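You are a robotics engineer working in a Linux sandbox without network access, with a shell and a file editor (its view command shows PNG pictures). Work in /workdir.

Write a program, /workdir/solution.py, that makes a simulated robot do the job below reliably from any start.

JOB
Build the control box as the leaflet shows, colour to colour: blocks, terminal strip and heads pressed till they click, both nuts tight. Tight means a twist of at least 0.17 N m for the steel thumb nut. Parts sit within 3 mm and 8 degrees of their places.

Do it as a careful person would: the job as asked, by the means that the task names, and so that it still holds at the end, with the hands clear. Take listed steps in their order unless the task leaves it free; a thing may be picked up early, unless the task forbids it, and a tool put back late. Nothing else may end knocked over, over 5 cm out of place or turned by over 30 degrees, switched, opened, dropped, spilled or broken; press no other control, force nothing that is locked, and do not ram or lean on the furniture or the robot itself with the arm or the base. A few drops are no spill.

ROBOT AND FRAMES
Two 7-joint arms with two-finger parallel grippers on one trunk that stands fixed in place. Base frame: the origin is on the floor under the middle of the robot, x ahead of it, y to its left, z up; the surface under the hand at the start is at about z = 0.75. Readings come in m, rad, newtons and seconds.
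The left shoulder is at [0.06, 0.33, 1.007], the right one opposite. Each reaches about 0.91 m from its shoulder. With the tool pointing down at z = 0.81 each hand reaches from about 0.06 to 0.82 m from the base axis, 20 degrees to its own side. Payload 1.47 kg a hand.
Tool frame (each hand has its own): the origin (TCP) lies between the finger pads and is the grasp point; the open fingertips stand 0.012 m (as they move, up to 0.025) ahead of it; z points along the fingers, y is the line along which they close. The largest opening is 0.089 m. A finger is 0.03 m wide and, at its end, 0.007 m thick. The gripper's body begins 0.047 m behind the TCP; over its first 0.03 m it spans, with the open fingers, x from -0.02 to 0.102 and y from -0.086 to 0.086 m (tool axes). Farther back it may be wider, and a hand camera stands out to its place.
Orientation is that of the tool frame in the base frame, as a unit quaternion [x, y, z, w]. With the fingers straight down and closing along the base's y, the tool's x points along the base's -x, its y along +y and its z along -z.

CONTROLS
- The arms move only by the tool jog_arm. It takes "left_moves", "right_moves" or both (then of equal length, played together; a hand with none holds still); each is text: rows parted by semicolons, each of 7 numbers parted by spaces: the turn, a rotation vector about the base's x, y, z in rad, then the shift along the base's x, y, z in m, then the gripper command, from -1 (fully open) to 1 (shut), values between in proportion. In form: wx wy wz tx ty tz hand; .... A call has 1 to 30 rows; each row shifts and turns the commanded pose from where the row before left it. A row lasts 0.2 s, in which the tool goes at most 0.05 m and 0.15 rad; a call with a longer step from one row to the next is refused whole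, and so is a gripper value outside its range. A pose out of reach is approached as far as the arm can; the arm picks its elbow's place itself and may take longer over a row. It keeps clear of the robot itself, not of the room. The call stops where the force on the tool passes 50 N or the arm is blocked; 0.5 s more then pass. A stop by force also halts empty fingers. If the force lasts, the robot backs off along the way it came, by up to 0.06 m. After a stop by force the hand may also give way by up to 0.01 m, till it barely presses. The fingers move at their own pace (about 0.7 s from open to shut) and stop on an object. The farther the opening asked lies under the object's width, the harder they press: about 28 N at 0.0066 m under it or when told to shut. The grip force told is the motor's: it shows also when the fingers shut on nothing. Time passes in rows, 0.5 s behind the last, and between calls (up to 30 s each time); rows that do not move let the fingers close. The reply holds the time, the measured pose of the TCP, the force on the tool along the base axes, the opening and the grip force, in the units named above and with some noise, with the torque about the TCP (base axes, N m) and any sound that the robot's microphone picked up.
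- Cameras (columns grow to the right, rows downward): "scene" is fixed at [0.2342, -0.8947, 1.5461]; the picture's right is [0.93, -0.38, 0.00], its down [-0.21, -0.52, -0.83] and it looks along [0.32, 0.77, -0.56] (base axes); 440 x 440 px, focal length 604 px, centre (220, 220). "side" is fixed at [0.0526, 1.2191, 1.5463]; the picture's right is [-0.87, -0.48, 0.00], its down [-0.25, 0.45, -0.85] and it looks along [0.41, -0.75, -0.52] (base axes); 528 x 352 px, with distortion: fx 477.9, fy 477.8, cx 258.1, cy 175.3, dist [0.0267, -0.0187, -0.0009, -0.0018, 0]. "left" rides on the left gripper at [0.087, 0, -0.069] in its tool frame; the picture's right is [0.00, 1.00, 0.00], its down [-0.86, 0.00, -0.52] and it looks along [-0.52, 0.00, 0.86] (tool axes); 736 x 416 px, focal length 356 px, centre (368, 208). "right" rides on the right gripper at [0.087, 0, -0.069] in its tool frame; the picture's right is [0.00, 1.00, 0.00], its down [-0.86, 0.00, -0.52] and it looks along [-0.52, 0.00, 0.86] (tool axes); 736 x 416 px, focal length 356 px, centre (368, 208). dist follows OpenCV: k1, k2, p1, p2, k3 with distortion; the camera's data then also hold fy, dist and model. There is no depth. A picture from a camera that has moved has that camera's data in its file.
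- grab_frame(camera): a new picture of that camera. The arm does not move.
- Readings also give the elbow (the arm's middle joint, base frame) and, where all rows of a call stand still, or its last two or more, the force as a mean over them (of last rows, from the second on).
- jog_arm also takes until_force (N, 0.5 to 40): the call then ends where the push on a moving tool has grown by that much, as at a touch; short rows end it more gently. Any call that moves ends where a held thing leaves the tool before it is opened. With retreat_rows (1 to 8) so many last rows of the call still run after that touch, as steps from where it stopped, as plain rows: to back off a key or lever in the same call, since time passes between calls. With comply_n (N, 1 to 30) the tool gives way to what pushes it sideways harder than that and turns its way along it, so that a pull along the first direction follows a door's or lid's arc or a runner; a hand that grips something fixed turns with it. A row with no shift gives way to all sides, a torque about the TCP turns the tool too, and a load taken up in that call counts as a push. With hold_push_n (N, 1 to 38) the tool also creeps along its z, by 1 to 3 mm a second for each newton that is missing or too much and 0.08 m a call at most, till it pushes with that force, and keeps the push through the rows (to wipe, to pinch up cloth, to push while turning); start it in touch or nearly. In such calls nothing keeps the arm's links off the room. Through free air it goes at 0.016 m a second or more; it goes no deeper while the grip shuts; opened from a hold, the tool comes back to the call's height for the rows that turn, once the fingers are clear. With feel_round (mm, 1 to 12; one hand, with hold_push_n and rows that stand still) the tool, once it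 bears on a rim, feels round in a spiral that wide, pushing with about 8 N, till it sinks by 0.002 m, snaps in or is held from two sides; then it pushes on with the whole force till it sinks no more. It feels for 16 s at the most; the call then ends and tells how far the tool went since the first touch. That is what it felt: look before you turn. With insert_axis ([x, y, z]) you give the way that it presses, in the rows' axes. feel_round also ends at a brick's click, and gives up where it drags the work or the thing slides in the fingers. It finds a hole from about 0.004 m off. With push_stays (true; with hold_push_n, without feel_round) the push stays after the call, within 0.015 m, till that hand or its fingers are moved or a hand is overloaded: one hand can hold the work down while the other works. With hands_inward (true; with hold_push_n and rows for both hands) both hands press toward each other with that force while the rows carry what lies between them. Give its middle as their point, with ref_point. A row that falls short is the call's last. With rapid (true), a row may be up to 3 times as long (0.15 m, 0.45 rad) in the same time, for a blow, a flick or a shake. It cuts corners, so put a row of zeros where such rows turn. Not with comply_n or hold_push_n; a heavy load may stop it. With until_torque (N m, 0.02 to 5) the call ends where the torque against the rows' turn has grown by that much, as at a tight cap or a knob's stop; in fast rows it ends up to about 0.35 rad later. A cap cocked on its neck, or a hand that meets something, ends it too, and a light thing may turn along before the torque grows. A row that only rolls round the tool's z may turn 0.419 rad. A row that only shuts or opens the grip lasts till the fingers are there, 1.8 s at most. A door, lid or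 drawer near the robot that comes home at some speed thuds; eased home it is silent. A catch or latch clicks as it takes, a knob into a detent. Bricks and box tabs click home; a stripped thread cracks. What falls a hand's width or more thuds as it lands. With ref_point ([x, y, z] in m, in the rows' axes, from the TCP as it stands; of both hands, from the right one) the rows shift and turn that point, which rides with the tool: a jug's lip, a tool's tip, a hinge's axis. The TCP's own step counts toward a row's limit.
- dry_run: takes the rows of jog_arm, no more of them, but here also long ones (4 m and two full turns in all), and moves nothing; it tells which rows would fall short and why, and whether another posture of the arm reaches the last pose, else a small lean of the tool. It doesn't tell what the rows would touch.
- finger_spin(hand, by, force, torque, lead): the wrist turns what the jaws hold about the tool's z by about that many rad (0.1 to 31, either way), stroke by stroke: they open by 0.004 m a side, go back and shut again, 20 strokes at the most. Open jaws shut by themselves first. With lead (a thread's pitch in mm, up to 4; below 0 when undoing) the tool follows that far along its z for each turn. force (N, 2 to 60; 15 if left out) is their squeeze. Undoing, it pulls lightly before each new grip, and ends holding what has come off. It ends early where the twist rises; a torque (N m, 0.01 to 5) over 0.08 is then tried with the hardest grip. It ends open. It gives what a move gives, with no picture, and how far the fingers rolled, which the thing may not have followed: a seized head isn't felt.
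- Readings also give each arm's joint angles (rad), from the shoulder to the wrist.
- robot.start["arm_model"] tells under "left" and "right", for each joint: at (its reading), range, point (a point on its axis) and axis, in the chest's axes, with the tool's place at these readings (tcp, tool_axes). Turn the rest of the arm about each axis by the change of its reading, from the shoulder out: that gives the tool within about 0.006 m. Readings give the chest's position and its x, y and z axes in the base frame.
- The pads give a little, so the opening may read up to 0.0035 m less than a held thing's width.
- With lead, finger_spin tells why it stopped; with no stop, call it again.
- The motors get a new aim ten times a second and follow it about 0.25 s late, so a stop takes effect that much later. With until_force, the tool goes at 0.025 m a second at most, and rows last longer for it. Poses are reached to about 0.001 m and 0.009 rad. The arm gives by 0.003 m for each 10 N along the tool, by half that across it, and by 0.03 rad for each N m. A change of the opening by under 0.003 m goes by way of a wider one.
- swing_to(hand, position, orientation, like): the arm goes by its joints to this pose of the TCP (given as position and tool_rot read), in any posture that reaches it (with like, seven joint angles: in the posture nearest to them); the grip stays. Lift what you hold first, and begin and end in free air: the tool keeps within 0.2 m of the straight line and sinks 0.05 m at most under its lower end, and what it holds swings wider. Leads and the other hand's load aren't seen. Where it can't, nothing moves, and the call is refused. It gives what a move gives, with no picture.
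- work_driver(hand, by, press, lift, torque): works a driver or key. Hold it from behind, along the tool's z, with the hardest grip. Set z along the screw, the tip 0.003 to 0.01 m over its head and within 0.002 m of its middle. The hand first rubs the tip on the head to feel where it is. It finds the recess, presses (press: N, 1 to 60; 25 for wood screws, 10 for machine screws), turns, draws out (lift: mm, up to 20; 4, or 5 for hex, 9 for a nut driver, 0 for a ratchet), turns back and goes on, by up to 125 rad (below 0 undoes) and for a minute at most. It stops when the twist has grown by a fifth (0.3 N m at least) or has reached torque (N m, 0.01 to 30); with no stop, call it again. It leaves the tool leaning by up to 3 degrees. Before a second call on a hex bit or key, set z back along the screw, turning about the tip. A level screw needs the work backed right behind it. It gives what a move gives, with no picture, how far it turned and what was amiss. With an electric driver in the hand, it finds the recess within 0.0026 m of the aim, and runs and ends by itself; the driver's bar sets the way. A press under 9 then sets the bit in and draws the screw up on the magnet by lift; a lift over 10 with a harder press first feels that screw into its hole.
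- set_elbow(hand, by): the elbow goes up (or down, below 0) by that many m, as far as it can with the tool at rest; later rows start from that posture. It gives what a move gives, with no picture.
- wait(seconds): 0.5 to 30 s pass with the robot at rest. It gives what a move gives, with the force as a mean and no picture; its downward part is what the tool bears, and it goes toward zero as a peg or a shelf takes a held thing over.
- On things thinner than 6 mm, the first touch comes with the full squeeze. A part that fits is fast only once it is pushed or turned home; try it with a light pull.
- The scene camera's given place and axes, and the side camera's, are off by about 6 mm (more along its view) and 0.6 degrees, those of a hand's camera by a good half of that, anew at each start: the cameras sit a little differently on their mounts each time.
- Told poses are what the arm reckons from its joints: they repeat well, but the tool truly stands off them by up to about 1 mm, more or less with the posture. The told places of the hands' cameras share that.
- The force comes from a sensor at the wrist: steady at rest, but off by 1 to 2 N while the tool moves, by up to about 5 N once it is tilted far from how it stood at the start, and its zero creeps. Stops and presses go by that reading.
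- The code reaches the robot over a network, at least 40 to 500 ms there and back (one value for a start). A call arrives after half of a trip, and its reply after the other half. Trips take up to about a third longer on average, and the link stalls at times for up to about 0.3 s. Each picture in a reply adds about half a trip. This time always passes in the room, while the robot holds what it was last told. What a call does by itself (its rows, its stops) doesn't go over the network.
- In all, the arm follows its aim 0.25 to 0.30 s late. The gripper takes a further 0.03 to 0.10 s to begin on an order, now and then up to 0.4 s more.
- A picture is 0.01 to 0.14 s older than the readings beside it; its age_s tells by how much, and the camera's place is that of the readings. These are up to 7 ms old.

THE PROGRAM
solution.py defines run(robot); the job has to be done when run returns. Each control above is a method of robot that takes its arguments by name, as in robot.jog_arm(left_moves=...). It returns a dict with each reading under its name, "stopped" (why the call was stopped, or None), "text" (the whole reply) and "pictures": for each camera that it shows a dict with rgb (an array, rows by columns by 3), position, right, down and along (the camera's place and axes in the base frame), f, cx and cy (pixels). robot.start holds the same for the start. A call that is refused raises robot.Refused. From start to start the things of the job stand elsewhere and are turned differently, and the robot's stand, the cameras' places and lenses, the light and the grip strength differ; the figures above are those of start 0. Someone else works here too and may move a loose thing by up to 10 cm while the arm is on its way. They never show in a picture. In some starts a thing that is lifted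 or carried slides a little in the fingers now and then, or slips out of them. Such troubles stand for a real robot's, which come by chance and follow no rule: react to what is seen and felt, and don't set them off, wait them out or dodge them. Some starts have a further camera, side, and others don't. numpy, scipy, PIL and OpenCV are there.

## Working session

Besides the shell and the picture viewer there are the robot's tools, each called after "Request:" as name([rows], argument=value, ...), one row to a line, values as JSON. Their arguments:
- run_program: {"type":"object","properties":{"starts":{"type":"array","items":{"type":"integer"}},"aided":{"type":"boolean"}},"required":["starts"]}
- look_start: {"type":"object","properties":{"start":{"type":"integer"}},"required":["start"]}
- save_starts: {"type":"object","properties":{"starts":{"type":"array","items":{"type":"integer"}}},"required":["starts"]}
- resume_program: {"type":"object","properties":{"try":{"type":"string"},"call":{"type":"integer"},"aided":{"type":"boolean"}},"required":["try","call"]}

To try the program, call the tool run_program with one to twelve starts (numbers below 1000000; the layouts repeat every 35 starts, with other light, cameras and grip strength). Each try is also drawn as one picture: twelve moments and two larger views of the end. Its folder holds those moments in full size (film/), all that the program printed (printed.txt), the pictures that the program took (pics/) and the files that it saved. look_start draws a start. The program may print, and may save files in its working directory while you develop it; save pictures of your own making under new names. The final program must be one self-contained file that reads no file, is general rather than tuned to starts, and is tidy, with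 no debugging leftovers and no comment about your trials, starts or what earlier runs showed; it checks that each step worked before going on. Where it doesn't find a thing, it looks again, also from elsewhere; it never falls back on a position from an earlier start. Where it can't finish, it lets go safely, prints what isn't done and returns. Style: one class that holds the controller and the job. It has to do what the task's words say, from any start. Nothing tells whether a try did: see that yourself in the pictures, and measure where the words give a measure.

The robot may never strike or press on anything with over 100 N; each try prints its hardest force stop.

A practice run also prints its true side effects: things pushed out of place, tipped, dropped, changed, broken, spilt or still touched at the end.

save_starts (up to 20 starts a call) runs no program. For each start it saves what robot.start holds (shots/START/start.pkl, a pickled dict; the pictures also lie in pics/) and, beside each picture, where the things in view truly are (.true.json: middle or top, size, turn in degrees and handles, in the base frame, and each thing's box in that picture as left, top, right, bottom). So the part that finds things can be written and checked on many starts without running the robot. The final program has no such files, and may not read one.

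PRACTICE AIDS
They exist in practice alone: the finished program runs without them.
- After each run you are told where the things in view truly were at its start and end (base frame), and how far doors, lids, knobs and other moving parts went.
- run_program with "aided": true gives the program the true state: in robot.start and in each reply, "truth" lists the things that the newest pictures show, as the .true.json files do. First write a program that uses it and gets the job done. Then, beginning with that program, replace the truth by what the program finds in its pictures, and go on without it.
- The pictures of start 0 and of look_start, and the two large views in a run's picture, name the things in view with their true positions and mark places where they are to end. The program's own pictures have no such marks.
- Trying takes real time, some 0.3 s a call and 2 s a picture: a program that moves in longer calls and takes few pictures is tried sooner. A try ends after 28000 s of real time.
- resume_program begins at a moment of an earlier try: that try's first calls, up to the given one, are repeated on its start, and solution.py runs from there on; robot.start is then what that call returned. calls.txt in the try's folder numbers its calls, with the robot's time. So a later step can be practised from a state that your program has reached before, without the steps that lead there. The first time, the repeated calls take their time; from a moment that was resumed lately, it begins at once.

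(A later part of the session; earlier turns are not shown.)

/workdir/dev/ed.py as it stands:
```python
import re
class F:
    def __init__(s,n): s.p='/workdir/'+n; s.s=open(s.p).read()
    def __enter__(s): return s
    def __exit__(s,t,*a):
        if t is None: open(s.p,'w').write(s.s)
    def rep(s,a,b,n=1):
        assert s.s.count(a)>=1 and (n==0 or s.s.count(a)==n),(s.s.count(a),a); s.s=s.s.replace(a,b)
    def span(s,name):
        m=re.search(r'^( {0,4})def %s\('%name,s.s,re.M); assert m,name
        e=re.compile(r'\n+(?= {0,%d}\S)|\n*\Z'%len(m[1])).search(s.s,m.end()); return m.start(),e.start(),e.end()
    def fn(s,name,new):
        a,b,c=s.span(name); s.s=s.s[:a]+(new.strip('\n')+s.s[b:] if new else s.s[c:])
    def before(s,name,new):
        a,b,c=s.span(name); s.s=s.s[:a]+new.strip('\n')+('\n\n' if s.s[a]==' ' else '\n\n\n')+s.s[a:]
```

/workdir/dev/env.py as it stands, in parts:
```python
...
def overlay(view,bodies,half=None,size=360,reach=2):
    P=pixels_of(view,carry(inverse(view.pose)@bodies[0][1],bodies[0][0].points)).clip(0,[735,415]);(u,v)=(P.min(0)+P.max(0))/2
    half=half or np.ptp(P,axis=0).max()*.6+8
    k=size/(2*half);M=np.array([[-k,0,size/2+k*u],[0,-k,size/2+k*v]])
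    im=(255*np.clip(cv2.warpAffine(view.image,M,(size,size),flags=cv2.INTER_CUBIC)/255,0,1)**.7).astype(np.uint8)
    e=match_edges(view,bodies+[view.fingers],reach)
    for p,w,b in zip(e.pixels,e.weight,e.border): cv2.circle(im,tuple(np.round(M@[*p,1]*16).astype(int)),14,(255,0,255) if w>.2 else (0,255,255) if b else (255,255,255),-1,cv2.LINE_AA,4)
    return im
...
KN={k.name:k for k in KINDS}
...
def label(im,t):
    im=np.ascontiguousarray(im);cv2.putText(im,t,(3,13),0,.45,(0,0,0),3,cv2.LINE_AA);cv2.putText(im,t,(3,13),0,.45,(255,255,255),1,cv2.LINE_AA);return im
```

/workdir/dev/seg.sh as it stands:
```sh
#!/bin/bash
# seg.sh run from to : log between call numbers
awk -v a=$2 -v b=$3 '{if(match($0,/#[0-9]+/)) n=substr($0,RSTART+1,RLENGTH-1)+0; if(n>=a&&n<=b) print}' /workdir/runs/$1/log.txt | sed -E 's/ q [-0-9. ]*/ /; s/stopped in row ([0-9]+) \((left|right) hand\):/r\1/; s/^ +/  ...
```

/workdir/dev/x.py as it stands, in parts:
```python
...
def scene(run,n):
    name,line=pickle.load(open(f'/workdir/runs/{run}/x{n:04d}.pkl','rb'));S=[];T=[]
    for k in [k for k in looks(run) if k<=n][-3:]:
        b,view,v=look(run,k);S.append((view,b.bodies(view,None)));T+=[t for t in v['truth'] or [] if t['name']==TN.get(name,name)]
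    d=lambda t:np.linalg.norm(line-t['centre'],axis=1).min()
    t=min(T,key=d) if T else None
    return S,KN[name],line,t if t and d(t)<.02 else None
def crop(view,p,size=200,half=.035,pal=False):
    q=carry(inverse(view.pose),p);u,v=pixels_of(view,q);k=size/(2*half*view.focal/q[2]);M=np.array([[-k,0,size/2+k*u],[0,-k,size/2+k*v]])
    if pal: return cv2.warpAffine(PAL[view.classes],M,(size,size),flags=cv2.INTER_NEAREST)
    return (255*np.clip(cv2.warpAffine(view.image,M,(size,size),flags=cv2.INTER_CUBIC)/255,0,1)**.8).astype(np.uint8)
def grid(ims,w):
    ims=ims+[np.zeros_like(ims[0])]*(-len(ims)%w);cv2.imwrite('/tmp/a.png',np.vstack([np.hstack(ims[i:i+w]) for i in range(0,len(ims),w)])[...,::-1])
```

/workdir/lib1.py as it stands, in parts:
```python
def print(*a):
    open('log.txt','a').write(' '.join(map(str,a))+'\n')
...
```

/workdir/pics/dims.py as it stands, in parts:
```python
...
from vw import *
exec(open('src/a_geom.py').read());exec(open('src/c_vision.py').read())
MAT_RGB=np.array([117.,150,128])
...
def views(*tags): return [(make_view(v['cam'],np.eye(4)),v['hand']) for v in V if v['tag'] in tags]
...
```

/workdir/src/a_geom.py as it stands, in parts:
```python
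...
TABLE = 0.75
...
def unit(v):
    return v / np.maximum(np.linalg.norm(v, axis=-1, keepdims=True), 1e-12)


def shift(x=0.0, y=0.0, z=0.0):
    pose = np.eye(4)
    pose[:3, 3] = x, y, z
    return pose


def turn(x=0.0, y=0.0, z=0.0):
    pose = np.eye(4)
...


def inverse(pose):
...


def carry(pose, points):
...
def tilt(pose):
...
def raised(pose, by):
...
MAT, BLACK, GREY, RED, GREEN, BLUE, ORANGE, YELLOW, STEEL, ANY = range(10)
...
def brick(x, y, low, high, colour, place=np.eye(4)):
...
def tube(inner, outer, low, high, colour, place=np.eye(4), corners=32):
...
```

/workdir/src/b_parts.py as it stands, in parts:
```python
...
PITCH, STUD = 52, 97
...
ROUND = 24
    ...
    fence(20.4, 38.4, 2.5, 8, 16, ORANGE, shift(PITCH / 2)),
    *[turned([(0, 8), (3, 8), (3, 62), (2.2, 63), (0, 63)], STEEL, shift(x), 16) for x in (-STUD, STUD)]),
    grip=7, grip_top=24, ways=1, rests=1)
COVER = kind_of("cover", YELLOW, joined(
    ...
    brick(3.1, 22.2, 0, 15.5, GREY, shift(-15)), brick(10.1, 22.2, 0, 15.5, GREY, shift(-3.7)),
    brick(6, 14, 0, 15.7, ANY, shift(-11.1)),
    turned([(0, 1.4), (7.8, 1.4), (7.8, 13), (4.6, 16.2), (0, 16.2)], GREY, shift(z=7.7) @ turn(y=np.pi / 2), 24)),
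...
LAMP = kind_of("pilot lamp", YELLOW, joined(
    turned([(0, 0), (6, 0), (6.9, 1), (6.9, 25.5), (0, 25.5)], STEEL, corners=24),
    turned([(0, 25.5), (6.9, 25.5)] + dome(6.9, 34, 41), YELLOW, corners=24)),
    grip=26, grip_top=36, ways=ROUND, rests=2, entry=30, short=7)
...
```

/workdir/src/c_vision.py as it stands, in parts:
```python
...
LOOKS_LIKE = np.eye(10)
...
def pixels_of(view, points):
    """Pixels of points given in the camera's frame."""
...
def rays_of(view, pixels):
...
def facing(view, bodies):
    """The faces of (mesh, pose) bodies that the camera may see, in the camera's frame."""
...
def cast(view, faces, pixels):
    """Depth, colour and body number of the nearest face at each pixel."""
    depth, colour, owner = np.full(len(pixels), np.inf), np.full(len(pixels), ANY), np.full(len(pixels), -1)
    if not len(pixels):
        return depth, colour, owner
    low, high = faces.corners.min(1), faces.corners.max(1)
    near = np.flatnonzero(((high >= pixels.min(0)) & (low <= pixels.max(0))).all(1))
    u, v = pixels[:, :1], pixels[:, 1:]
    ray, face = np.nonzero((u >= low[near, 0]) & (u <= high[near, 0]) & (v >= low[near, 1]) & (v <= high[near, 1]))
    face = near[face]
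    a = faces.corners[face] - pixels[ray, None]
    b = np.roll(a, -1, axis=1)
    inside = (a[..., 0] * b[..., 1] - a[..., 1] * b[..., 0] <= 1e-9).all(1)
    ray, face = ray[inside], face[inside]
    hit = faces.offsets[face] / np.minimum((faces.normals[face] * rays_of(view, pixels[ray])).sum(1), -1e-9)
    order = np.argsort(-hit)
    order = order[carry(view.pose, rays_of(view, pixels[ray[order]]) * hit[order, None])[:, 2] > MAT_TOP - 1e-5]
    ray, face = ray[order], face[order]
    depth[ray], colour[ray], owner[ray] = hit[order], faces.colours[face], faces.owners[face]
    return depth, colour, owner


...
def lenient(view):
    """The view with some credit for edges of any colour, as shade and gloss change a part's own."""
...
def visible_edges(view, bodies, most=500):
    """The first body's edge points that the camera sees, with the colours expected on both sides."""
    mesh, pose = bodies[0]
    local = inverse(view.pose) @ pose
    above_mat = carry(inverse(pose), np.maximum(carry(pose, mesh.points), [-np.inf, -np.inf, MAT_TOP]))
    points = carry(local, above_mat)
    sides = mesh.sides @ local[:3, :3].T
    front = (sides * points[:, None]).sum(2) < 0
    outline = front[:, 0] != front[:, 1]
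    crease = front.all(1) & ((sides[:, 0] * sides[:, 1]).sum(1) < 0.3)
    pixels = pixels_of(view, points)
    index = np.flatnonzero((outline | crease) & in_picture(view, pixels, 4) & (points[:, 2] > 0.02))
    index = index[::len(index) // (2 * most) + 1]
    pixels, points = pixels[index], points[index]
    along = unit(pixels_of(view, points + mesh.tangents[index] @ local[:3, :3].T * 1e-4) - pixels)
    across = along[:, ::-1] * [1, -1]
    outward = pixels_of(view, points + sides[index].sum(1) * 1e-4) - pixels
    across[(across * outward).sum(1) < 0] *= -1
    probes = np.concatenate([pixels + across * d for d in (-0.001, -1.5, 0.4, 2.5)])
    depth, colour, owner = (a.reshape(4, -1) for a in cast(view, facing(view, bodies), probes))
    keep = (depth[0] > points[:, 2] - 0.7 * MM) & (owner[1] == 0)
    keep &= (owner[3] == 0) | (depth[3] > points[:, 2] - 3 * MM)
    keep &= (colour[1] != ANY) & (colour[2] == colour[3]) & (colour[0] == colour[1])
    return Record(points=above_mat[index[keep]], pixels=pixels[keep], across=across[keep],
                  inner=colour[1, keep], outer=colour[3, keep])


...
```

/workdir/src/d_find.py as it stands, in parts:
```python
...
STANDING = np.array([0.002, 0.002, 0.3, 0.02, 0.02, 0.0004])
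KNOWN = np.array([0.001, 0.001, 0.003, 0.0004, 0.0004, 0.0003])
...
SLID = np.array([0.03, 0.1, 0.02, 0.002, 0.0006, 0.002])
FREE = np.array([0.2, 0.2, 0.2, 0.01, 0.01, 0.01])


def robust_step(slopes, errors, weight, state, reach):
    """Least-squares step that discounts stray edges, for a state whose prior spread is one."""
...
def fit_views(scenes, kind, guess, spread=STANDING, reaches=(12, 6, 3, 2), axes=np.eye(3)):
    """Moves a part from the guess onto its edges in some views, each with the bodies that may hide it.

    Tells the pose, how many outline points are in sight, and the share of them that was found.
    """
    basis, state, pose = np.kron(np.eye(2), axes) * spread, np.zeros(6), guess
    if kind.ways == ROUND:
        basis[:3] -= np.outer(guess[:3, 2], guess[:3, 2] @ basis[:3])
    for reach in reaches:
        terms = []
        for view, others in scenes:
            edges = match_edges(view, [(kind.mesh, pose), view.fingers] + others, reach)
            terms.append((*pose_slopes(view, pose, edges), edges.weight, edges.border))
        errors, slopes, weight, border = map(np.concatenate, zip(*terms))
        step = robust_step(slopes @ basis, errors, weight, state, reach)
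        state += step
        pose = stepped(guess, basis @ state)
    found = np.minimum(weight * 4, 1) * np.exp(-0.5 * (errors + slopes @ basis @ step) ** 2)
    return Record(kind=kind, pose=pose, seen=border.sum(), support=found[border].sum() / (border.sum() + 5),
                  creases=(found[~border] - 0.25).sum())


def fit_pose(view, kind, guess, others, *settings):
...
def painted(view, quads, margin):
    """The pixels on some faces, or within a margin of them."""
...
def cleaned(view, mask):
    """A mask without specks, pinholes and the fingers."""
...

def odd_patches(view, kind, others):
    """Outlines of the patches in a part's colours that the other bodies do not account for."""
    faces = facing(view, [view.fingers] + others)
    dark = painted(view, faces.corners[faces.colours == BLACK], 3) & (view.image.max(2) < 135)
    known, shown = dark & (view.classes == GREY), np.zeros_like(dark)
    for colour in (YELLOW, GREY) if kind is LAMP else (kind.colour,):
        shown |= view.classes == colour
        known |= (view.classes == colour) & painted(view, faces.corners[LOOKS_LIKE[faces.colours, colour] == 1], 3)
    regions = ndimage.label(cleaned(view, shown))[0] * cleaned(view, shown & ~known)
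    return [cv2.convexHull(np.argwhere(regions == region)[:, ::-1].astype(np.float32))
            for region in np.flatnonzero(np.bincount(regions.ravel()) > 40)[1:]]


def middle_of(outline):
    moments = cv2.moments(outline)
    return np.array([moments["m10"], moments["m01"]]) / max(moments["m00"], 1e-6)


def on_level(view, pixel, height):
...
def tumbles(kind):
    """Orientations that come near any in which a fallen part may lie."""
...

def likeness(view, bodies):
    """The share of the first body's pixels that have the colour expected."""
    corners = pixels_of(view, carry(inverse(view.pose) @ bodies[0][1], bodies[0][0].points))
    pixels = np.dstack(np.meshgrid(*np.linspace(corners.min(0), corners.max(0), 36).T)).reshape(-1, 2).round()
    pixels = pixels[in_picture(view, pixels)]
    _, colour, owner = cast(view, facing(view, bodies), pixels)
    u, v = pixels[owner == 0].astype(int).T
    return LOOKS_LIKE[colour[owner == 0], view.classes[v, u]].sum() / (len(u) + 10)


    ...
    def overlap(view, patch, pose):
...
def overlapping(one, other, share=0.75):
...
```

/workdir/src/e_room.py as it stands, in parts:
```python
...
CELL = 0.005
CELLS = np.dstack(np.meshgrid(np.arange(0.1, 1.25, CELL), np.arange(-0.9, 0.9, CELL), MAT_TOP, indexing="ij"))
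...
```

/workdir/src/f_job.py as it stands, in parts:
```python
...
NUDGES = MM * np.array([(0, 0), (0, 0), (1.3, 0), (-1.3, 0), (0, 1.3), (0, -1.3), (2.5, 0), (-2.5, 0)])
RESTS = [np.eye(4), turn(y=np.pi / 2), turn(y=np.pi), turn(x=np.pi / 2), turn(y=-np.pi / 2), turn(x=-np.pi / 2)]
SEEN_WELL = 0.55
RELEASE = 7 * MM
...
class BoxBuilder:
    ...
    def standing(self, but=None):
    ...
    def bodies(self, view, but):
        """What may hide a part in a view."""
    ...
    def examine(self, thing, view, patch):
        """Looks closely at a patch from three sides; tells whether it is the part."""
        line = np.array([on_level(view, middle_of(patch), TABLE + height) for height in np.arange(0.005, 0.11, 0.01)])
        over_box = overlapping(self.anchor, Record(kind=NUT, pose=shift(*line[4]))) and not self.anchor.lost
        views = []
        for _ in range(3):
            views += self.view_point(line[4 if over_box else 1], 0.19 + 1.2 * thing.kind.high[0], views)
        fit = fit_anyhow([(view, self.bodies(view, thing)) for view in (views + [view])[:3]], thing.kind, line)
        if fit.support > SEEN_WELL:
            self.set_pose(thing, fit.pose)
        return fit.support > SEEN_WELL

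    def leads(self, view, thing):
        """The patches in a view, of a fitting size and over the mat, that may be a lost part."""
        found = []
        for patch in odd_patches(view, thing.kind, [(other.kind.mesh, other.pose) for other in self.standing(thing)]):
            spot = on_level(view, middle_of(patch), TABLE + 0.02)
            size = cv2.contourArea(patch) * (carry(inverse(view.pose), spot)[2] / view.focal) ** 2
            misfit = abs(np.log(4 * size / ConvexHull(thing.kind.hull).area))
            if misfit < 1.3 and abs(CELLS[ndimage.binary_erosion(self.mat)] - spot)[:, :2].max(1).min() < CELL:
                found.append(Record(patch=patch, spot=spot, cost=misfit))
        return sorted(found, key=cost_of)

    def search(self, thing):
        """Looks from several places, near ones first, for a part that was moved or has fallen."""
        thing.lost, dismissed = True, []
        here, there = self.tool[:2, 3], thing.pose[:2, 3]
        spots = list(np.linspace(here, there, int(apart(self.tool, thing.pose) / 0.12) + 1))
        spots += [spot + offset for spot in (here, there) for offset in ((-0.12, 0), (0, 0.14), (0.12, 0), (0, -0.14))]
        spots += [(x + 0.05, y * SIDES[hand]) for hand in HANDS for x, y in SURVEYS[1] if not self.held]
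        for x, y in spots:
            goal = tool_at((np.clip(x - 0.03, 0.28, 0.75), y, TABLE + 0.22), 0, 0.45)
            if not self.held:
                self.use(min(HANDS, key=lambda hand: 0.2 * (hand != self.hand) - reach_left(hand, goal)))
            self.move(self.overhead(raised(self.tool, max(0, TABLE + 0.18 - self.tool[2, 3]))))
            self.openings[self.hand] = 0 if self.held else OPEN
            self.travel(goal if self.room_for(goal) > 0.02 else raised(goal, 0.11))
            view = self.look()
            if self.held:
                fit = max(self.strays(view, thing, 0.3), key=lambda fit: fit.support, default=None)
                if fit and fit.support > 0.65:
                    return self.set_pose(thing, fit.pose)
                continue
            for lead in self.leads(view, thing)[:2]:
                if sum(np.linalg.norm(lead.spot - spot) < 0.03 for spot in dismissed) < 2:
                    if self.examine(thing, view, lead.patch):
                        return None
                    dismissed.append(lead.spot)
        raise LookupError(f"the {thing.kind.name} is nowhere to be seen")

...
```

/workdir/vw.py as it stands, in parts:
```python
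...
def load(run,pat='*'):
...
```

View /tmp/a.png

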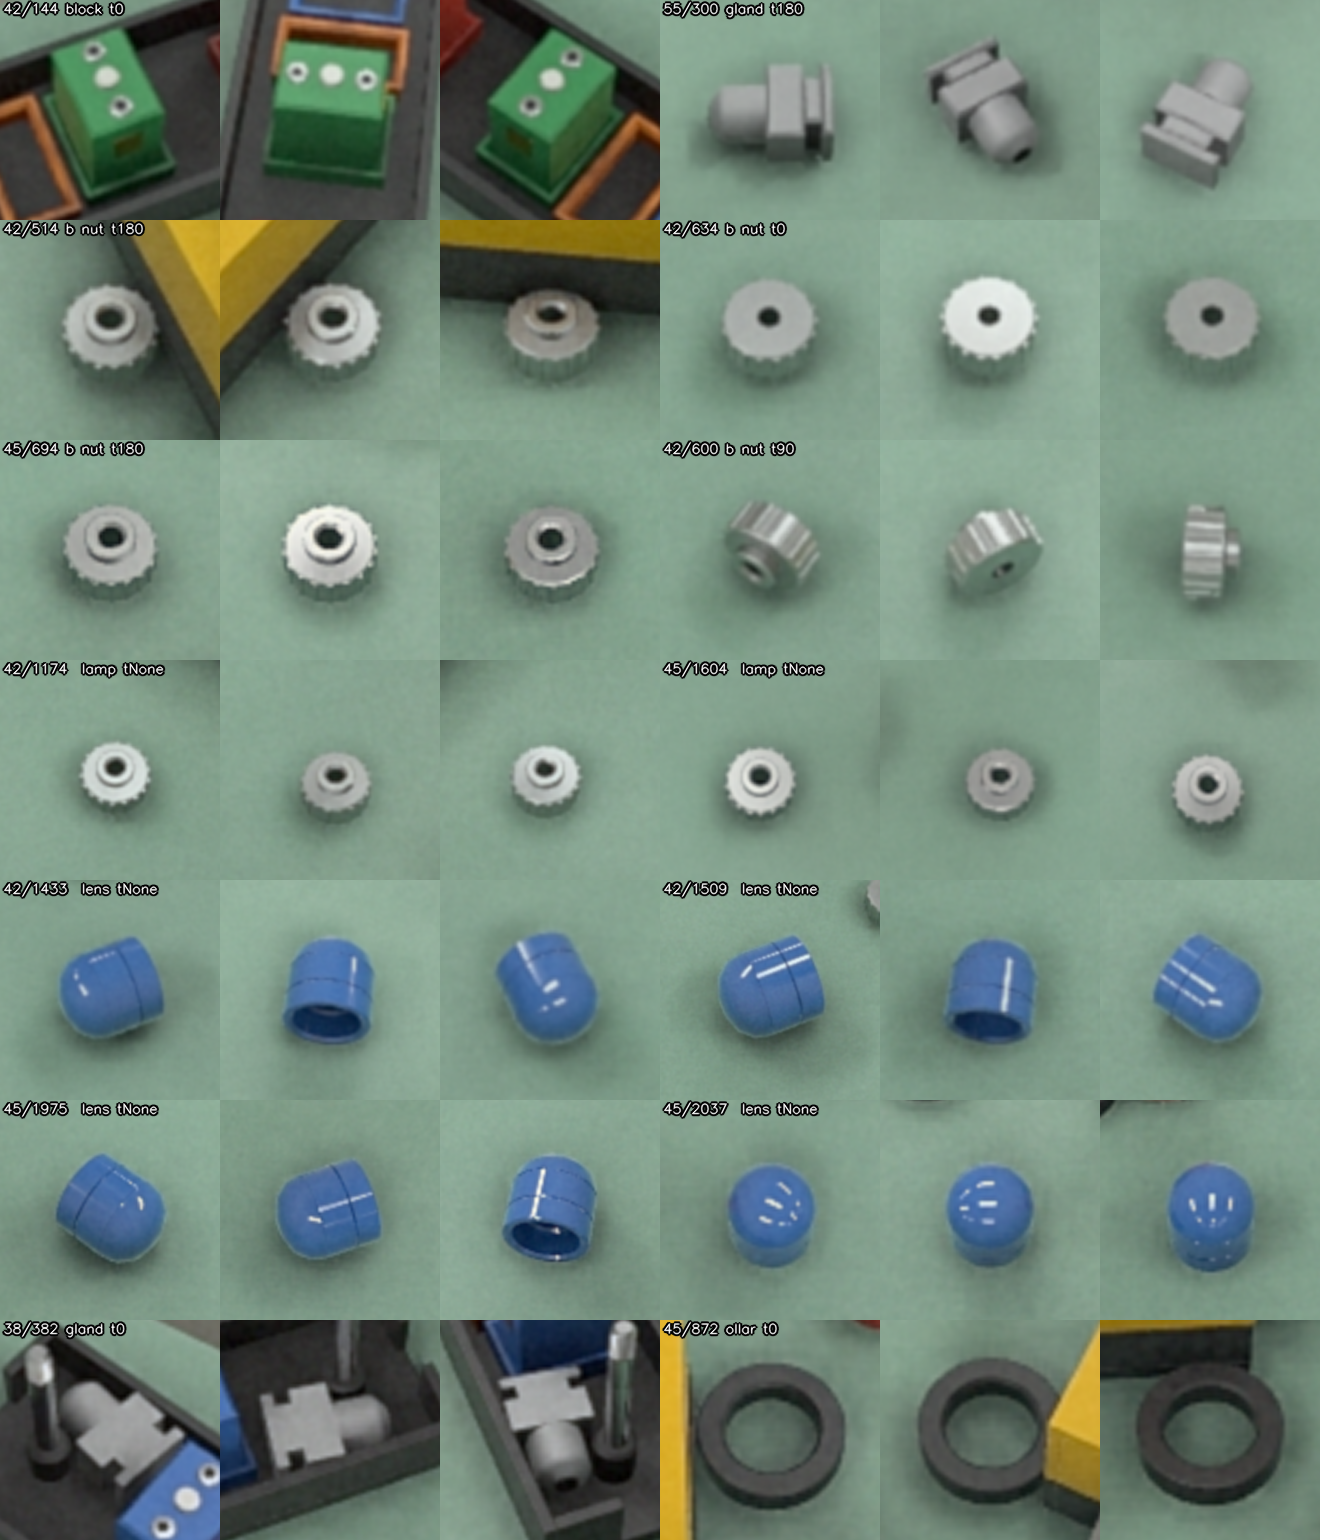

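```bash
cd /workdir && export OMP_NUM_THREADS=1 OPENBLAS_NUM_THREADS=1 && cat > /tmp/e.py <<'E'
exec(open('/workdir/dev/ed.py').read())
with F('src/b_parts.py') as f:
    f.rep("brick(6, 14, 0, 15.7, ANY, shift(-11.1))", "brick(6, 14, 4, 15.7, ANY, shift(-11.1))")
    f.rep("for x in (-STUD, STUD)]),\n    grip=7", "for x in (-STUD, STUD)],\n    *[tube(0, 6, 8, 16, BLACK, shift(x), 16) for x in (-STUD, STUD)]),\n    grip=7")
with F('src/c_vision.py') as f:
    f.rep('"""Depth, colour and body number of the nearest face at each pixel."""', '"""Depth, colour, body number and index of the nearest face at each pixel."""')
    f.rep('''    depth, colour, owner = np.full(len(pixels), np.inf), np.full(len(pixels), ANY), np.full(len(pixels), -1)
    if not len(pixels):
        return depth, colour, owner
''', '''    depth, nearest = np.full(len(pixels), np.inf), np.full(len(pixels), -1)
''')
    f.rep("(high >= pixels.min(0)) & (low <= pixels.max(0))", "(high >= pixels.min(0, initial=np.inf)) & (low <= pixels.max(0, initial=0))")
    f.rep('''    ray, face = ray[order], face[order]
    depth[ray], colour[ray], owner[ray] = hit[order], faces.colours[face], faces.owners[face]
    return depth, colour, owner
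''', '''    depth[ray[order]], nearest[ray[order]] = hit[order], face[order]
    return depth, np.r_[faces.colours, ANY][nearest], np.r_[faces.owners, -1][nearest], nearest
''')
    f.rep("depth, colour, owner = (a.reshape(4, -1) for", "depth, colour, owner, _ = (a.reshape(4, -1) for")
with F('src/d_find.py') as f:
    f.rep('''support=found[border].sum() / (border.sum() + 5),
                  creases=(found[~border] - 0.25).sum())''', '''support=found[border].sum() / (border.sum() + 5),
                  counts=np.array([found[border].sum(), border.sum(), found[~border].sum(), (~border).sum()]))''')
    f.fn('likeness', '''def likeness(view, bodies, window):
    """How well the first body's colours match the picture, and how well shaded bodies account for a window of it."""
    faces = facing(view, bodies)
    _, colour, owner, face = cast(view, faces, window)
    u, v = window.astype(int).T
    shape, rest = np.c_[np.ones(len(u)), faces.normals[face], window - window.mean(0)], np.sqrt(view.image[v, u])
    for group in np.unique(10 * owner + colour):
        chosen = 10 * owner + colour == group
        terms = shape[chosen][:, :1 if chosen.sum() < 30 else None]
        rest[chosen] -= terms @ np.linalg.lstsq(terms, rest[chosen], rcond=None)[0]
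    return LOOKS_LIKE[colour, view.classes[v, u]][owner == 0].sum() / ((owner == 0).sum() + 5), -np.log(rest.std() + 1e-3)
''')
    f.fn('fit_anyhow', '''def overlap(view, patch, kind, pose):
    outline = cv2.convexHull(pixels_of(view, carry(inverse(view.pose) @ pose, kind.hull)).astype(np.float32))
    shared = cv2.intersectConvexConvex(outline, patch)[0]
    return shared / (cv2.contourArea(outline) + cv2.contourArea(patch) - shared)


def likeliest(sighted, kind, poses, count):
    """So many of the poses, all turned differently, that best cover the patches sighted."""
    chosen, axes = [], slice(2 if kind.ways == ROUND else 0, 3)
    for pose in sorted(poses, key=lambda pose: -sum(overlap(view, patch, kind, pose) for view, patch in sighted)):
        if len(chosen) < count and all(abs((pose * other)[:3, axes].sum(0)).min() < 0.9 for other in chosen):
            chosen.append(pose)
    return chosen


def fit_anyhow(scenes, kind, line):
    """The pose of a part that may lie in any way near a line of points, from several views."""
    def fitted(guess, spread, reaches):
        return fit_views(scenes, kind, guess, spread, reaches)

    def judged(guess, spread):
        fit = fit_views([(lenient(view), others) for view, others in scenes], kind, guess, spread, (4, 3, 2))
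        alone = [fit_pose(lenient(view), kind, fit.pose, others, KNOWN, (2,)) for view, others in scenes]
        seen = [other.seen + 1 for other in alone]
        alike, shading = np.average([likeness(view, [(kind.mesh, other.pose), view.fingers] + others, window)
                                     for other, (view, others), window in zip(alone, scenes, windows)], 0, seen)
        support = np.average([other.support for other in alone], weights=seen)
        covers = np.mean([overlap(view, patch, kind, fit.pose) for view, patch in sighted])
        fit.terms = np.r_[support, fit.support, alike, shading, covers, spread is STANDING, sum(other.counts for other in alone)]
        fit.score = support + fit.support + alike + shading + 0.2 * (spread is STANDING)
        fit.support = min(support, alike)
        return fit

    sighted = []
    for view, others in scenes:
        trace = pixels_of(view, carry(inverse(view.pose), line))
        near = [patch for patch in odd_patches(view, kind, others)
                if any(cv2.pointPolygonTest(patch, pixel.tolist(), True) > -12 for pixel in trace)]
        sighted += [(view, max(near, key=cv2.contourArea))] if near else []
    if len(sighted) < 2:
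        return Record(support=0)
    rays = [unit(view.pose[:3, :3] @ rays_of(view, middle_of(patch)[None])[0]) for view, patch in sighted]
    across = [np.eye(3) - np.outer(ray, ray) for ray in rays]
    middle = np.linalg.solve(sum(across), sum(a @ view.pose[:3, 3] for a, (view, _) in zip(across, sighted)))
    centre, windows = shift(z=kind.high[2] / 2), []
    for view, _ in scenes:
        square = np.mgrid[-1:1:50j, -1:1:50j, 0:1].reshape(3, -1).T * np.linalg.norm(kind.high - centre[:3, 3])
        pixels = pixels_of(view, carry(inverse(view.pose), middle) + square).round()
        windows.append(pixels.clip(0, np.array(view.image.shape[1::-1]) - 1))
    flips = [np.eye(4)] + [centre @ turn(*np.pi * axis) @ inverse(centre) for axis in np.eye(3)[:3 if kind.ways == 1 else 1]]
    fits = []
    for rest in RESTS[:2 if kind.ways == ROUND else 3]:
        poses = [shift(*middle) @ turn(z=yaw) @ rest @ inverse(centre) for yaw in np.arange(36) * np.pi / 18]
        poses = [raised(pose, TABLE - carry(pose, kind.hull)[:, 2].min()) for pose in poses]
        fits += [judged(fitted(pose @ flip, STANDING, (12, 6, 4)).pose, STANDING)
                 for pose in likeliest(sighted, kind, poses, 3 if kind.ways == ROUND else 2) for flip in flips]
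    poses = [shift(*middle) @ way @ inverse(centre) for way in tumbles(kind)]
    rough = [fitted(pose @ flip, FREE, (16, 10, 6, 4))
             for pose in likeliest(sighted, kind, poses, 8) for flip in flips[:2 if kind.ways == ROUND else 1]]
    rough = sorted(rough, key=lambda fit: -fit.support)[:2] + [max(fits, key=lambda fit: fit.score)]
    fits += [judged(fitted(fit.pose @ flip, FREE, (8, 5)).pose, FREE) for fit in rough for flip in flips]
    best = max(fits, key=lambda fit: fit.score)
    best.all = fits
    return best
''')
    f.rep("FREE = np.array([0.2, 0.2, 0.2, 0.01, 0.01, 0.01])\n", "FREE = np.array([0.2, 0.2, 0.2, 0.01, 0.01, 0.01])\n\nRESTS = [np.eye(4), turn(y=np.pi / 2), turn(x=np.pi / 2), turn(y=-np.pi / 2), turn(x=-np.pi / 2), turn(y=np.pi)]\n")
with F('src/f_job.py') as f:
    f.rep("RESTS = [np.eye(4), turn(y=np.pi / 2), turn(y=np.pi), turn(x=np.pi / 2), turn(y=-np.pi / 2), turn(x=-np.pi / 2)]\n", "")
    f.rep("        fit = fit_anyhow([(view, self.bodies(view, thing)) for view in (views + [view])[:3]], thing.kind, line)\n",
'''        there = Record(kind=thing.kind, pose=shift(*line[3]))
        others = [(other.kind.mesh, other.pose) for other in self.standing(thing) if overlapping(other, there, 2.0)]
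        fit = fit_anyhow([(view, others) for view in (views + [view])[:3]], thing.kind, line)
''')
with F('dev/x.py') as f:
    f.rep("S.append((view,b.bodies(view,None)))", "S.append((view,[(o.kind.mesh,o.pose) for o in b.standing() if overlapping(o,Record(kind=KN[name],pose=shift(*line[3])),2.)]))")
E
python /tmp/e.py; cat > dev/x2.py <<'E'
exec(open('/workdir/dev/x.py').read())
C={38:[92,116,150,250,382,399],42:[85,144,167,287,348,396,466,514,566,600,634,689,720,798,974,1043,1226,1259,1365,1399,1433,1454,1509],45:[85,191,312,361,432,506,555,585,617,694,746,851,1403,1775,1975,1996,2037,2144],55:[85,202,255,300,352,404]}
L=[(s,n) for s in C for n in C[s]]+[(42,1174),(45,1604),(38,420),(38,595),(55,242),(45,1111)]
part=int(sys.argv[1]);out={}
for s,n in L[part::2]:
    S,kind,line,t=scene(f'022_start{s}',n);t0=time.time();r=fit_anyhow(S,kind,line)
    if r.support: out[s,n]=(kind.name,t,[(f.pose,f.terms,f.score) for f in r.all],time.time()-t0)
pickle.dump(out,open(f'/tmp/x{part}.pkl','wb'))
E
cat > dev/x3.py <<'E'
exec(open('/workdir/dev/env.py').read())
D={};[D.update(pickle.load(open(f'/tmp/x{i}.pkl','rb'))) for i in (0,1)]
LAB={(42,1043):90,(42,1365):90,(42,1399):0,(42,1433):90,(42,1454):90,(42,1509):90,(45,1975):90,(45,1996):90,(45,2037):0,(45,2144):0,(42,1259):90}
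def right(k,pose):
    name,t=D[k][:2];kind=KN[name];tt=t['tilt'] if t else LAB.get(k);d=np.degrees(tilt(pose))
    if tt is None: return None
    ok=abs(d-tt)<10 or name in('collar','plunger') and abs(180-d-tt)<10
    return bool(ok and (not t or np.linalg.norm(carry(pose,(0,0,kind.high[2]/2))-t['centre'])<.0035))
def show(score,thr=.15):
  for k in sorted(D):
    name,t,H,dt=D[k];T=np.array([h[1] for h in H]);sc=score(T);ok=np.array([right(k,h[0]) for h in H])
    f=lambda i:'t%3d %.2f %s'%(np.degrees(tilt(H[i][0])),sc[i],' '.join('%.2f'%x if j<5 else '%d'%x for j,x in enumerate(T[i])))
    if ok[0] is None or not ok.any(): print(k,name[-6:],'NOLABEL' if ok[0] is None else 'NONE RIGHT',f(sc.argmax()));continue
    i,j=np.where(ok,sc,-99).argmax(),np.where(ok,-99,sc).argmax()
    if sc[i]-sc[j]<thr or min(T[i,0],T[i,2])<.7: print(k,name[-6:],'%.2f'%(sc[i]-sc[j]),'ok',f(i),'| bad',f(j))
  print('time',np.mean([d[3] for d in D.values()]),max(d[3] for d in D.values()))
if __name__=='__main__': show(lambda T:T[:,:6]@[1,1,1,1,0,.2])
E
(python dev/x2.py 0 & python dev/x2.py 1; wait) && python dev/x3.py
```

```text
(38, 382)  gland NONE RIGHT t 90 1.92 0.34 0.37 0.64 0.56 0.07 0 101 280 25 148
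(38, 399)  gland NONE RIGHT t134 1.38 0.37 0.38 0.60 0.02 0.01 0 119 305 21 134
(38, 420)  gland NOLABEL t132 1.51 0.32 0.36 0.72 0.11 0.03 0 92 276 27 107
(38, 595)  gland NOLABEL t 25 0.90 0.44 0.42 0.71 -0.68 0.02 0 144 312 49 119
(42, 466) mb nut 0.33 ok t179 2.36 0.64 0.67 0.83 0.02 0.58 1 151 221 192 305 | bad t131 2.03 0.64 0.65 0.88 -0.13 0.65 0 142 208 81 169
(42, 514) mb nut 0.27 ok t179 2.41 0.68 0.71 0.85 -0.04 0.58 1 170 235 187 304 | bad t 89 2.13 0.64 0.65 0.86 -0.22 0.62 1 169 251 85 180
(42, 566) mb nut 0.06 ok t179 2.52 0.70 0.73 0.89 0.01 0.81 1 185 249 197 311 | bad t  0 2.46 0.70 0.71 0.89 -0.03 0.82 1 185 249 64 136
(42, 689) mb nut 0.08 ok t179 2.55 0.68 0.70 0.89 0.08 0.79 1 177 246 206 310 | bad t  0 2.47 0.68 0.63 0.88 0.09 0.81 1 176 246 68 140
(42, 720) mb nut 0.07 ok t179 2.52 0.68 0.69 0.89 0.06 0.79 1 178 248 209 310 | bad t  3 2.44 0.76 0.80 0.89 -0.01 0.79 0 143 174 57 124
(42, 798) collar NONE RIGHT t 70 1.55 0.43 0.43 0.44 0.24 0.33 0 168 375 12 34
(42, 1174) t lamp NOLABEL t144 2.13 0.69 0.66 0.91 -0.14 0.47 0 74 92 0 0
(42, 1226) t head NOLABEL t  0 3.27 0.76 0.77 0.97 0.57 0.94 1 226 282 0 0
(45, 506) mb nut 0.07 ok t179 2.45 0.71 0.75 0.83 -0.04 0.56 1 140 182 130 218 | bad t  0 2.38 0.73 0.72 0.82 -0.09 0.57 1 146 186 49 98
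(45, 555) mb nut 0.07 ok t179 2.43 0.70 0.72 0.89 -0.08 0.80 1 182 247 207 311 | bad t  2 2.36 0.78 0.81 0.88 -0.11 0.80 0 162 193 57 129
(45, 585) mb nut 0.11 ok t179 2.44 0.70 0.72 0.88 -0.07 0.80 1 184 248 208 310 | bad t  0 2.32 0.71 0.64 0.87 -0.10 0.81 1 187 248 67 139
(45, 617) mb nut 0.10 ok t177 2.46 0.80 0.82 0.89 -0.04 0.80 0 161 188 210 312 | bad t  3 2.35 0.77 0.80 0.89 -0.11 0.81 0 153 183 62 125
(45, 694) mb nut 0.09 ok t179 2.41 0.69 0.71 0.88 -0.07 0.80 1 181 248 216 309 | bad t  2 2.33 0.77 0.81 0.88 -0.14 0.80 0 155 186 60 125
(45, 746) collar NONE RIGHT t 89 1.28 0.39 0.39 0.46 -0.16 0.32 1 167 416 20 77
(45, 1111) collar NOLABEL t108 2.52 0.68 0.62 0.96 0.26 0.20 0 50 64 0 0
(45, 2037) p lens 0.11 ok t  4 3.14 0.84 0.87 0.95 0.48 0.91 0 170 188 0 0 | bad t173 3.03 0.81 0.83 0.94 0.45 0.91 0 165 190 154 339
(55, 242)  gland NOLABEL t123 1.40 0.45 0.39 0.67 -0.10 0.10 0 165 353 8 90
(55, 255)  gland -0.09 ok t179 2.60 0.72 0.72 0.85 0.11 0.76 1 230 303 70 115 | bad t  0 2.69 0.73 0.71 0.85 0.20 0.76 1 223 292 58 99
(55, 300)  gland -0.09 ok t179 2.62 0.73 0.71 0.87 0.11 0.78 1 255 337 70 107 | bad t  0 2.71 0.72 0.70 0.88 0.21 0.78 1 230 305 65 101
time 3.519551125066034 22.39855432510376
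```

```bash
cd /workdir && export OMP_NUM_THREADS=1 OPENBLAS_NUM_THREADS=1 && python - <<'E'
exec(open('/workdir/dev/x.py').read())
D={};[D.update(pickle.load(open(f'/tmp/x{i}.pkl','rb'))) for i in (0,1)]
ims=[]
for s,n,want in [(55,300,180),(45,312,0)]:
    S,kind,line,t=scene(f'022_start{s}',n)
    p=max((h for h in D[s,n][2] if abs(np.degrees(tilt(h[0]))-want)<5),key=lambda h:h[2])[0]
    for view,o in S[:2]: ims.append(overlay(lenient(view),[(kind.mesh,p)],size=330))
S,kind,line,t=scene('022_start42',1226);ims.append(crop(S[0][0],line[1],330))
S,kind,line,t=scene('022_start38',382);view=S[0][0];ims.append(crop(view,t['centre'],330,.05,True))
for view,o in S:
    u,v=pixels_of(view,carry(inverse(view.pose),t['centre'])).astype(int);print(view.image[v,u],[cv2.contourArea(p) for p in odd_patches(view,kind,o)])
ims.append(crop(S[0][0],t['centre'],330,.05))
grid(ims,4)
E
```

```text
[142.6169 143.0403 143.9474] [13573.0, 67.5, 32.0, 447.5, 40979.5, 8583.5, 42.0, 4114.5, 518.0]
[134.6331 137.2778 136.4178] [121261.0, 538.5, 41.0, 353.0, 582.5, 3395.5]
[150.1805 153.889  151.8588] [74469.5, 543.0, 10145.0, 316.5, 244.5, 148.0, 91.5, 1544.0]
```

View /tmp/a.png

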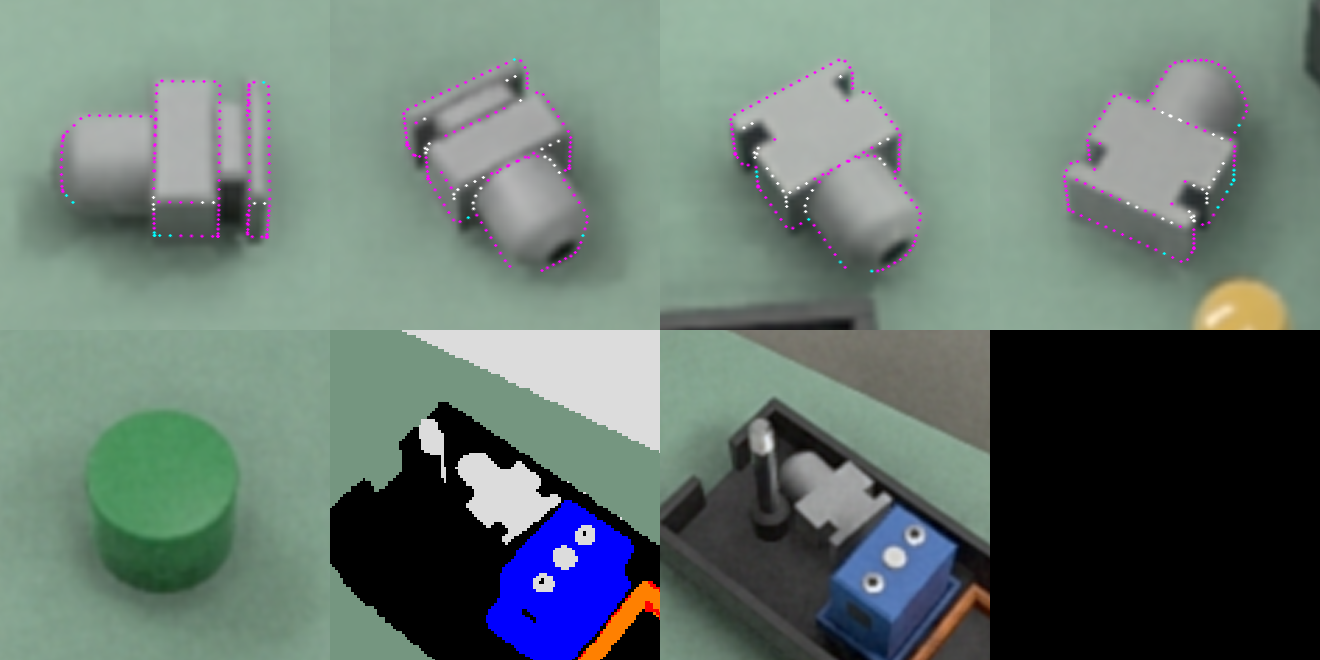

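```bash
cd /workdir && export OMP_NUM_THREADS=1 OPENBLAS_NUM_THREADS=1 && cat > /tmp/e.py <<'E'
exec(open('/workdir/dev/ed.py').read())
with F('src/d_find.py') as f:
    f.fn('odd_patches', '''def odd_patches(view, kind, others):
    """The patches of about a part's colours and size that the other bodies do not account for, best first."""
    faces = facing(view, [view.fingers] + others)
    dark = painted(view, faces.corners[faces.colours == BLACK], 3) & (view.image.max(2) < 115)
    known, shown = dark & (view.classes == GREY), np.zeros_like(dark)
    for colour in (YELLOW, GREY) if kind is LAMP else (kind.colour,):
        shown |= view.classes == colour
        known |= (view.classes == colour) & painted(view, faces.corners[LOOKS_LIKE[faces.colours, colour] == 1], 3)
    regions = ndimage.label(cleaned(view, shown))[0] * cleaned(view, shown & ~known)
    found = []
    for region in np.flatnonzero(np.bincount(regions.ravel()) > 40)[1:]:
        outline = cv2.convexHull(np.argwhere(regions == region)[:, ::-1].astype(np.float32))
        spot = on_level(view, middle_of(outline), TABLE + 0.02)
        size = cv2.contourArea(outline) * (carry(inverse(view.pose), spot)[2] / view.focal) ** 2
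        found.append(Record(outline=outline, spot=spot, cost=abs(np.log(5.5 * size / ConvexHull(kind.hull).area))))
    return sorted((patch for patch in found if patch.cost < 1.3), key=cost_of)
''')
    f.rep('''        near = [patch for patch in odd_patches(view, kind, others)
                if any(cv2.pointPolygonTest(patch, pixel.tolist(), True) > -12 for pixel in trace)]
        sighted += [(view, max(near, key=cv2.contourArea))] if near else []
''','''        sighted += [(view, patch.outline) for patch in odd_patches(view, kind, others)
                    if any(cv2.pointPolygonTest(patch.outline, pixel.tolist(), True) > -12 for pixel in trace)][:1]
''')
    f.rep('''    centre, windows = shift(z=kind.high[2] / 2), []
''','''    scenes = [(view, [(mesh, pose) for mesh, pose in others
                      if abs(carry(pose, mesh.points) - middle).max(1).min() < kind.high[0] + 0.04]) for view, others in scenes]
    centre, windows = shift(z=kind.high[2] / 2), []
''')
    f.rep('''    for group in np.unique(10 * owner + colour):
        chosen = 10 * owner + colour == group
''','''    groups = 10 * owner + np.where(colour == ANY, GREY, colour)
    for group in np.unique(groups):
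        chosen = groups == group
''')
with F('src/f_job.py') as f:
    f.rep('''        there = Record(kind=thing.kind, pose=shift(*line[3]))
''','')
    f.rep(" if overlapping(other, there, 2.0)]", "]")
    f.fn('leads', '''    def leads(self, view, thing):
        """The patches in a view that lie over the mat and may be a lost part."""
        others, on_mat = [(other.kind.mesh, other.pose) for other in self.standing(thing)], CELLS[self.mat]
        return [patch for patch in odd_patches(view, thing.kind, others) if abs(on_mat - patch.spot)[:, :2].max(1).min() < CELL]
''')
    f.rep("lead.patch", "lead.outline")
with F('dev/x.py') as f:
    f.rep(" if overlapping(o,Record(kind=KN[name],pose=shift(*line[3])),2.)", "")
with F('dev/x3.py') as f:
    f.rep("LAB={", "LAB={(42,1226):0,")
    f.rep("T[:,:6]@[1,1,1,1,0,.2])", "T[:,:6]@[.5,1,1,1,0,.2]+1.5*(T[:,6:]@[1,-.5,1,-.5])/T[:,7].mean(),.2)")
E
python /tmp/e.py; (python dev/x2.py 0 & python dev/x2.py 1; wait) && python dev/x3.py; dev/seg.sh 022_start45 1779 1786 200 | cut -c1-200;  dev/seg.sh 022_start42 1512 1521 200; dev/seg.sh 022_start45 2040 2045 200; dev/seg.sh 022_start42 1047 1052 200
```

```text
(38, 382)  gland 0.09 ok t  0 2.97 0.85 0.81 0.82 0.00 0.56 1 147 159 49 86 | bad t179 2.88 0.81 0.80 0.82 -0.10 0.56 1 155 176 61 104
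(38, 399)  gland 0.11 ok t  0 2.65 0.80 0.83 0.83 -0.07 0.53 0 140 160 47 86 | bad t  0 2.54 0.75 0.72 0.83 -0.14 0.53 1 120 145 44 78
(42, 466) mb nut 0.61 ok t179 2.61 0.64 0.67 0.83 0.01 0.59 1 151 221 192 305 | bad t131 2.00 0.66 0.66 0.88 -0.15 0.67 0 148 212 81 167
(42, 514) mb nut 0.54 ok t179 2.64 0.68 0.71 0.84 -0.03 0.62 1 170 235 187 304 | bad t 89 2.10 0.64 0.61 0.84 -0.25 0.71 1 174 258 117 209
(42, 689) mb nut 0.42 ok t179 2.90 0.68 0.70 0.89 0.08 0.79 1 177 246 206 310 | bad t  0 2.48 0.68 0.63 0.88 0.09 0.81 1 176 246 68 140
(42, 720) mb nut 0.45 ok t179 2.89 0.68 0.69 0.89 0.06 0.79 1 178 248 209 310 | bad t  0 2.44 0.68 0.62 0.87 0.05 0.80 1 178 248 70 141
(42, 1174) t lamp NOLABEL t144 1.98 0.69 0.66 0.91 -0.14 0.47 0 74 92 0 0
(45, 555) mb nut 0.43 ok t179 2.77 0.70 0.72 0.89 -0.08 0.80 1 182 247 207 311 | bad t  0 2.34 0.70 0.65 0.88 -0.09 0.81 1 183 247 66 139
(45, 694) mb nut 0.51 ok t179 2.84 0.69 0.71 0.88 -0.07 0.80 1 181 248 216 309 | bad t  2 2.33 0.77 0.81 0.88 -0.14 0.80 0 155 186 60 125
(45, 1111) collar NOLABEL t108 2.55 0.68 0.62 0.96 0.26 0.20 0 50 64 0 0
(45, 1604) t lamp NOLABEL t146 1.87 0.58 0.67 0.90 -0.10 0.46 0 52 77 0 0
(45, 2037) p lens 0.04 ok t  5 3.18 0.83 0.87 0.94 0.48 0.90 0 180 202 0 0 | bad t176 3.14 0.84 0.84 0.95 0.39 0.93 0 166 182 187 339
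(45, 2144) p lens 0.34 ok t  0 2.72 0.68 0.69 0.95 0.18 0.92 1 197 277 0 0 | bad t174 2.38 0.70 0.69 0.94 0.10 0.92 0 157 210 166 338
(55, 255)  gland -0.07 ok t179 2.77 0.72 0.72 0.85 0.08 0.76 1 230 303 70 115 | bad t  0 2.83 0.73 0.71 0.85 0.19 0.76 1 223 292 58 99
(55, 300)  gland -0.03 ok t179 2.82 0.73 0.71 0.87 0.09 0.78 1 255 337 70 107 | bad t  0 2.85 0.72 0.70 0.88 0.19 0.78 1 230 305 65 101
time 3.2289868720940182 26.358331441879272
 #1779  r [0.3398, -0.6826, 1.0768] F [-0.1, -1.0, -0.2] gap 0.0276 
 #1780  r [0.5927, -0.0152, 1.0019] F [-0.4, -1.2, 2.3] gap 0.0536 
 #1781  r [0.5928, -0.0156, 1.0019] F [-0.2, -0.9, 2.5] gap 0.0536 
 #1783 look 
 ~ locate mushroom head sup 0.89 n 120 (0.5987 -0.0103 0.7836 y-0.0 t179.5) d [-0.3 0.3 0. 0.6 0. 0.1] ERR [-1. -0.2 -0.4] tilt 180
 #1784  r 5 [0.5922, -0.0151, 0.8106] F [-0.6, -1.0, 2.4] gap 0.0536 
 #1785  r 5 [0.593, -0.0156, 0.784] F [-0.2, -1.1, 3.2] gap 0.0536 r9 TOUCH 
!! SETBACK #1785 in pick RuntimeError('the fingers met something on the way to the mushroom head')
== mushroom head x-52 #1785 cpu 1300
 pick mushroom head right (0.5987 -0.0103 0.7836 y-0.0 t179.5) cost 8.12 lean 1.05 open 54 w 40 -> 
 #1786  r [0.508, -0.0667, 1.0765] F [-0.1, -1.3, 0.2] gap 0.0536 
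 #1513 look 
 ~ locate lamp lens sup 0.00 n 0 (0.5476 0.0507 0.7657 y-36.6 t91.7) d [0. 0. 0. 0. 0. 0.] 
 search lamp lens(0.5476 0.0507 0.7657 y-36.6 t91.7)
 #1514  r [0.5622, 0.0407, 0.9806] F [-0.8, 1.0, -0.6] gap 0.0455 
 #1515  r [0.532, 0.0404, 1.0005] F [1.5, -0.4, -0.6] gap 0.0888 
 #1517 look 
 #1518  r [0.5319, 0.0403, 1.0017] F [1.7, -0.6, -0.1] gap 0.0888 
 #1519  r [0.5783, 0.0531, 0.8746] F [0.2, 0.3, -0.5] gap 0.0888 
 #1521 look 
 #2040  r [0.5067, -0.0279, 1.0412] F [-0.1, -1.9, 2.1] gap 0.046 
 #2042 look 
 ~ locate lamp lens sup 0.68 n 78 (0.5177 -0.0302 0.7704 y179.7 t171.6) d [-4.3 1.1 0.7 1.1 -0.2 -0.1] 
 ~ locate lamp lens sup 0.66 n 78 (0.5177 -0.0301 0.7704 y179.7 t171.6) d [-2.9 0.7 0.4 1.1 -0.1 -0.1] 
 #2043  r 5 [0.5071, -0.0316, 0.8008] F [0.0, -2.0, 2.3] gap 0.046 
 #2044  r 5 [0.508, -0.0292, 0.7746] F [-0.4, -1.8, 2.8] gap 0.046 r8 TOUCH 
!! SETBACK #2044 in pick RuntimeError('the fingers met something on the way to the lamp lens')
== lamp lens x52 #2044 cpu 1556
 pick lamp lens right (0.5177 -0.0302 0.7704 y179.7 t171.6) cost 7.72 lean 1.05 open 46 w 31 -> 
 #2045  r [0.4914, -0.0403, 1.0769] F [0.5, -1.6, 0.4] gap 0.046 
 #1047  l [0.4203, -0.0921, 0.8538] F [-0.3, 1.1, 1.1] gap 0.0278 
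 #1049 look 
 ~ locate plunger sup 0.93 n 76 (0.4267 -0.1259 0.7573 y100.6 t90.5) d [0. 0. 1.9 0.3 0.4 0. ] 
 #1050  l 5 [0.4211, -0.0925, 0.7941] F [-0.2, 0.8, 1.0] gap 0.0278 
 #1051  l 5 [0.4207, -0.092, 0.7829] F [-0.3, 0.3, 1.7] gap 0.0278 r4 TOUCH 
!! SETBACK #1051 in pick RuntimeError('the fingers met something on the way to the plunger')
== plunger x0 #1051 cpu 970
 pick plunger left (0.4267 -0.1259 0.7573 y100.6 t90.5) cost 5.33 lean 0.00 open 28 w 14 -> 
 #1052  l [0.4198, -0.0917, 0.8614] F [-0.6, 0.8, 0.8] gap 0.0278 
```

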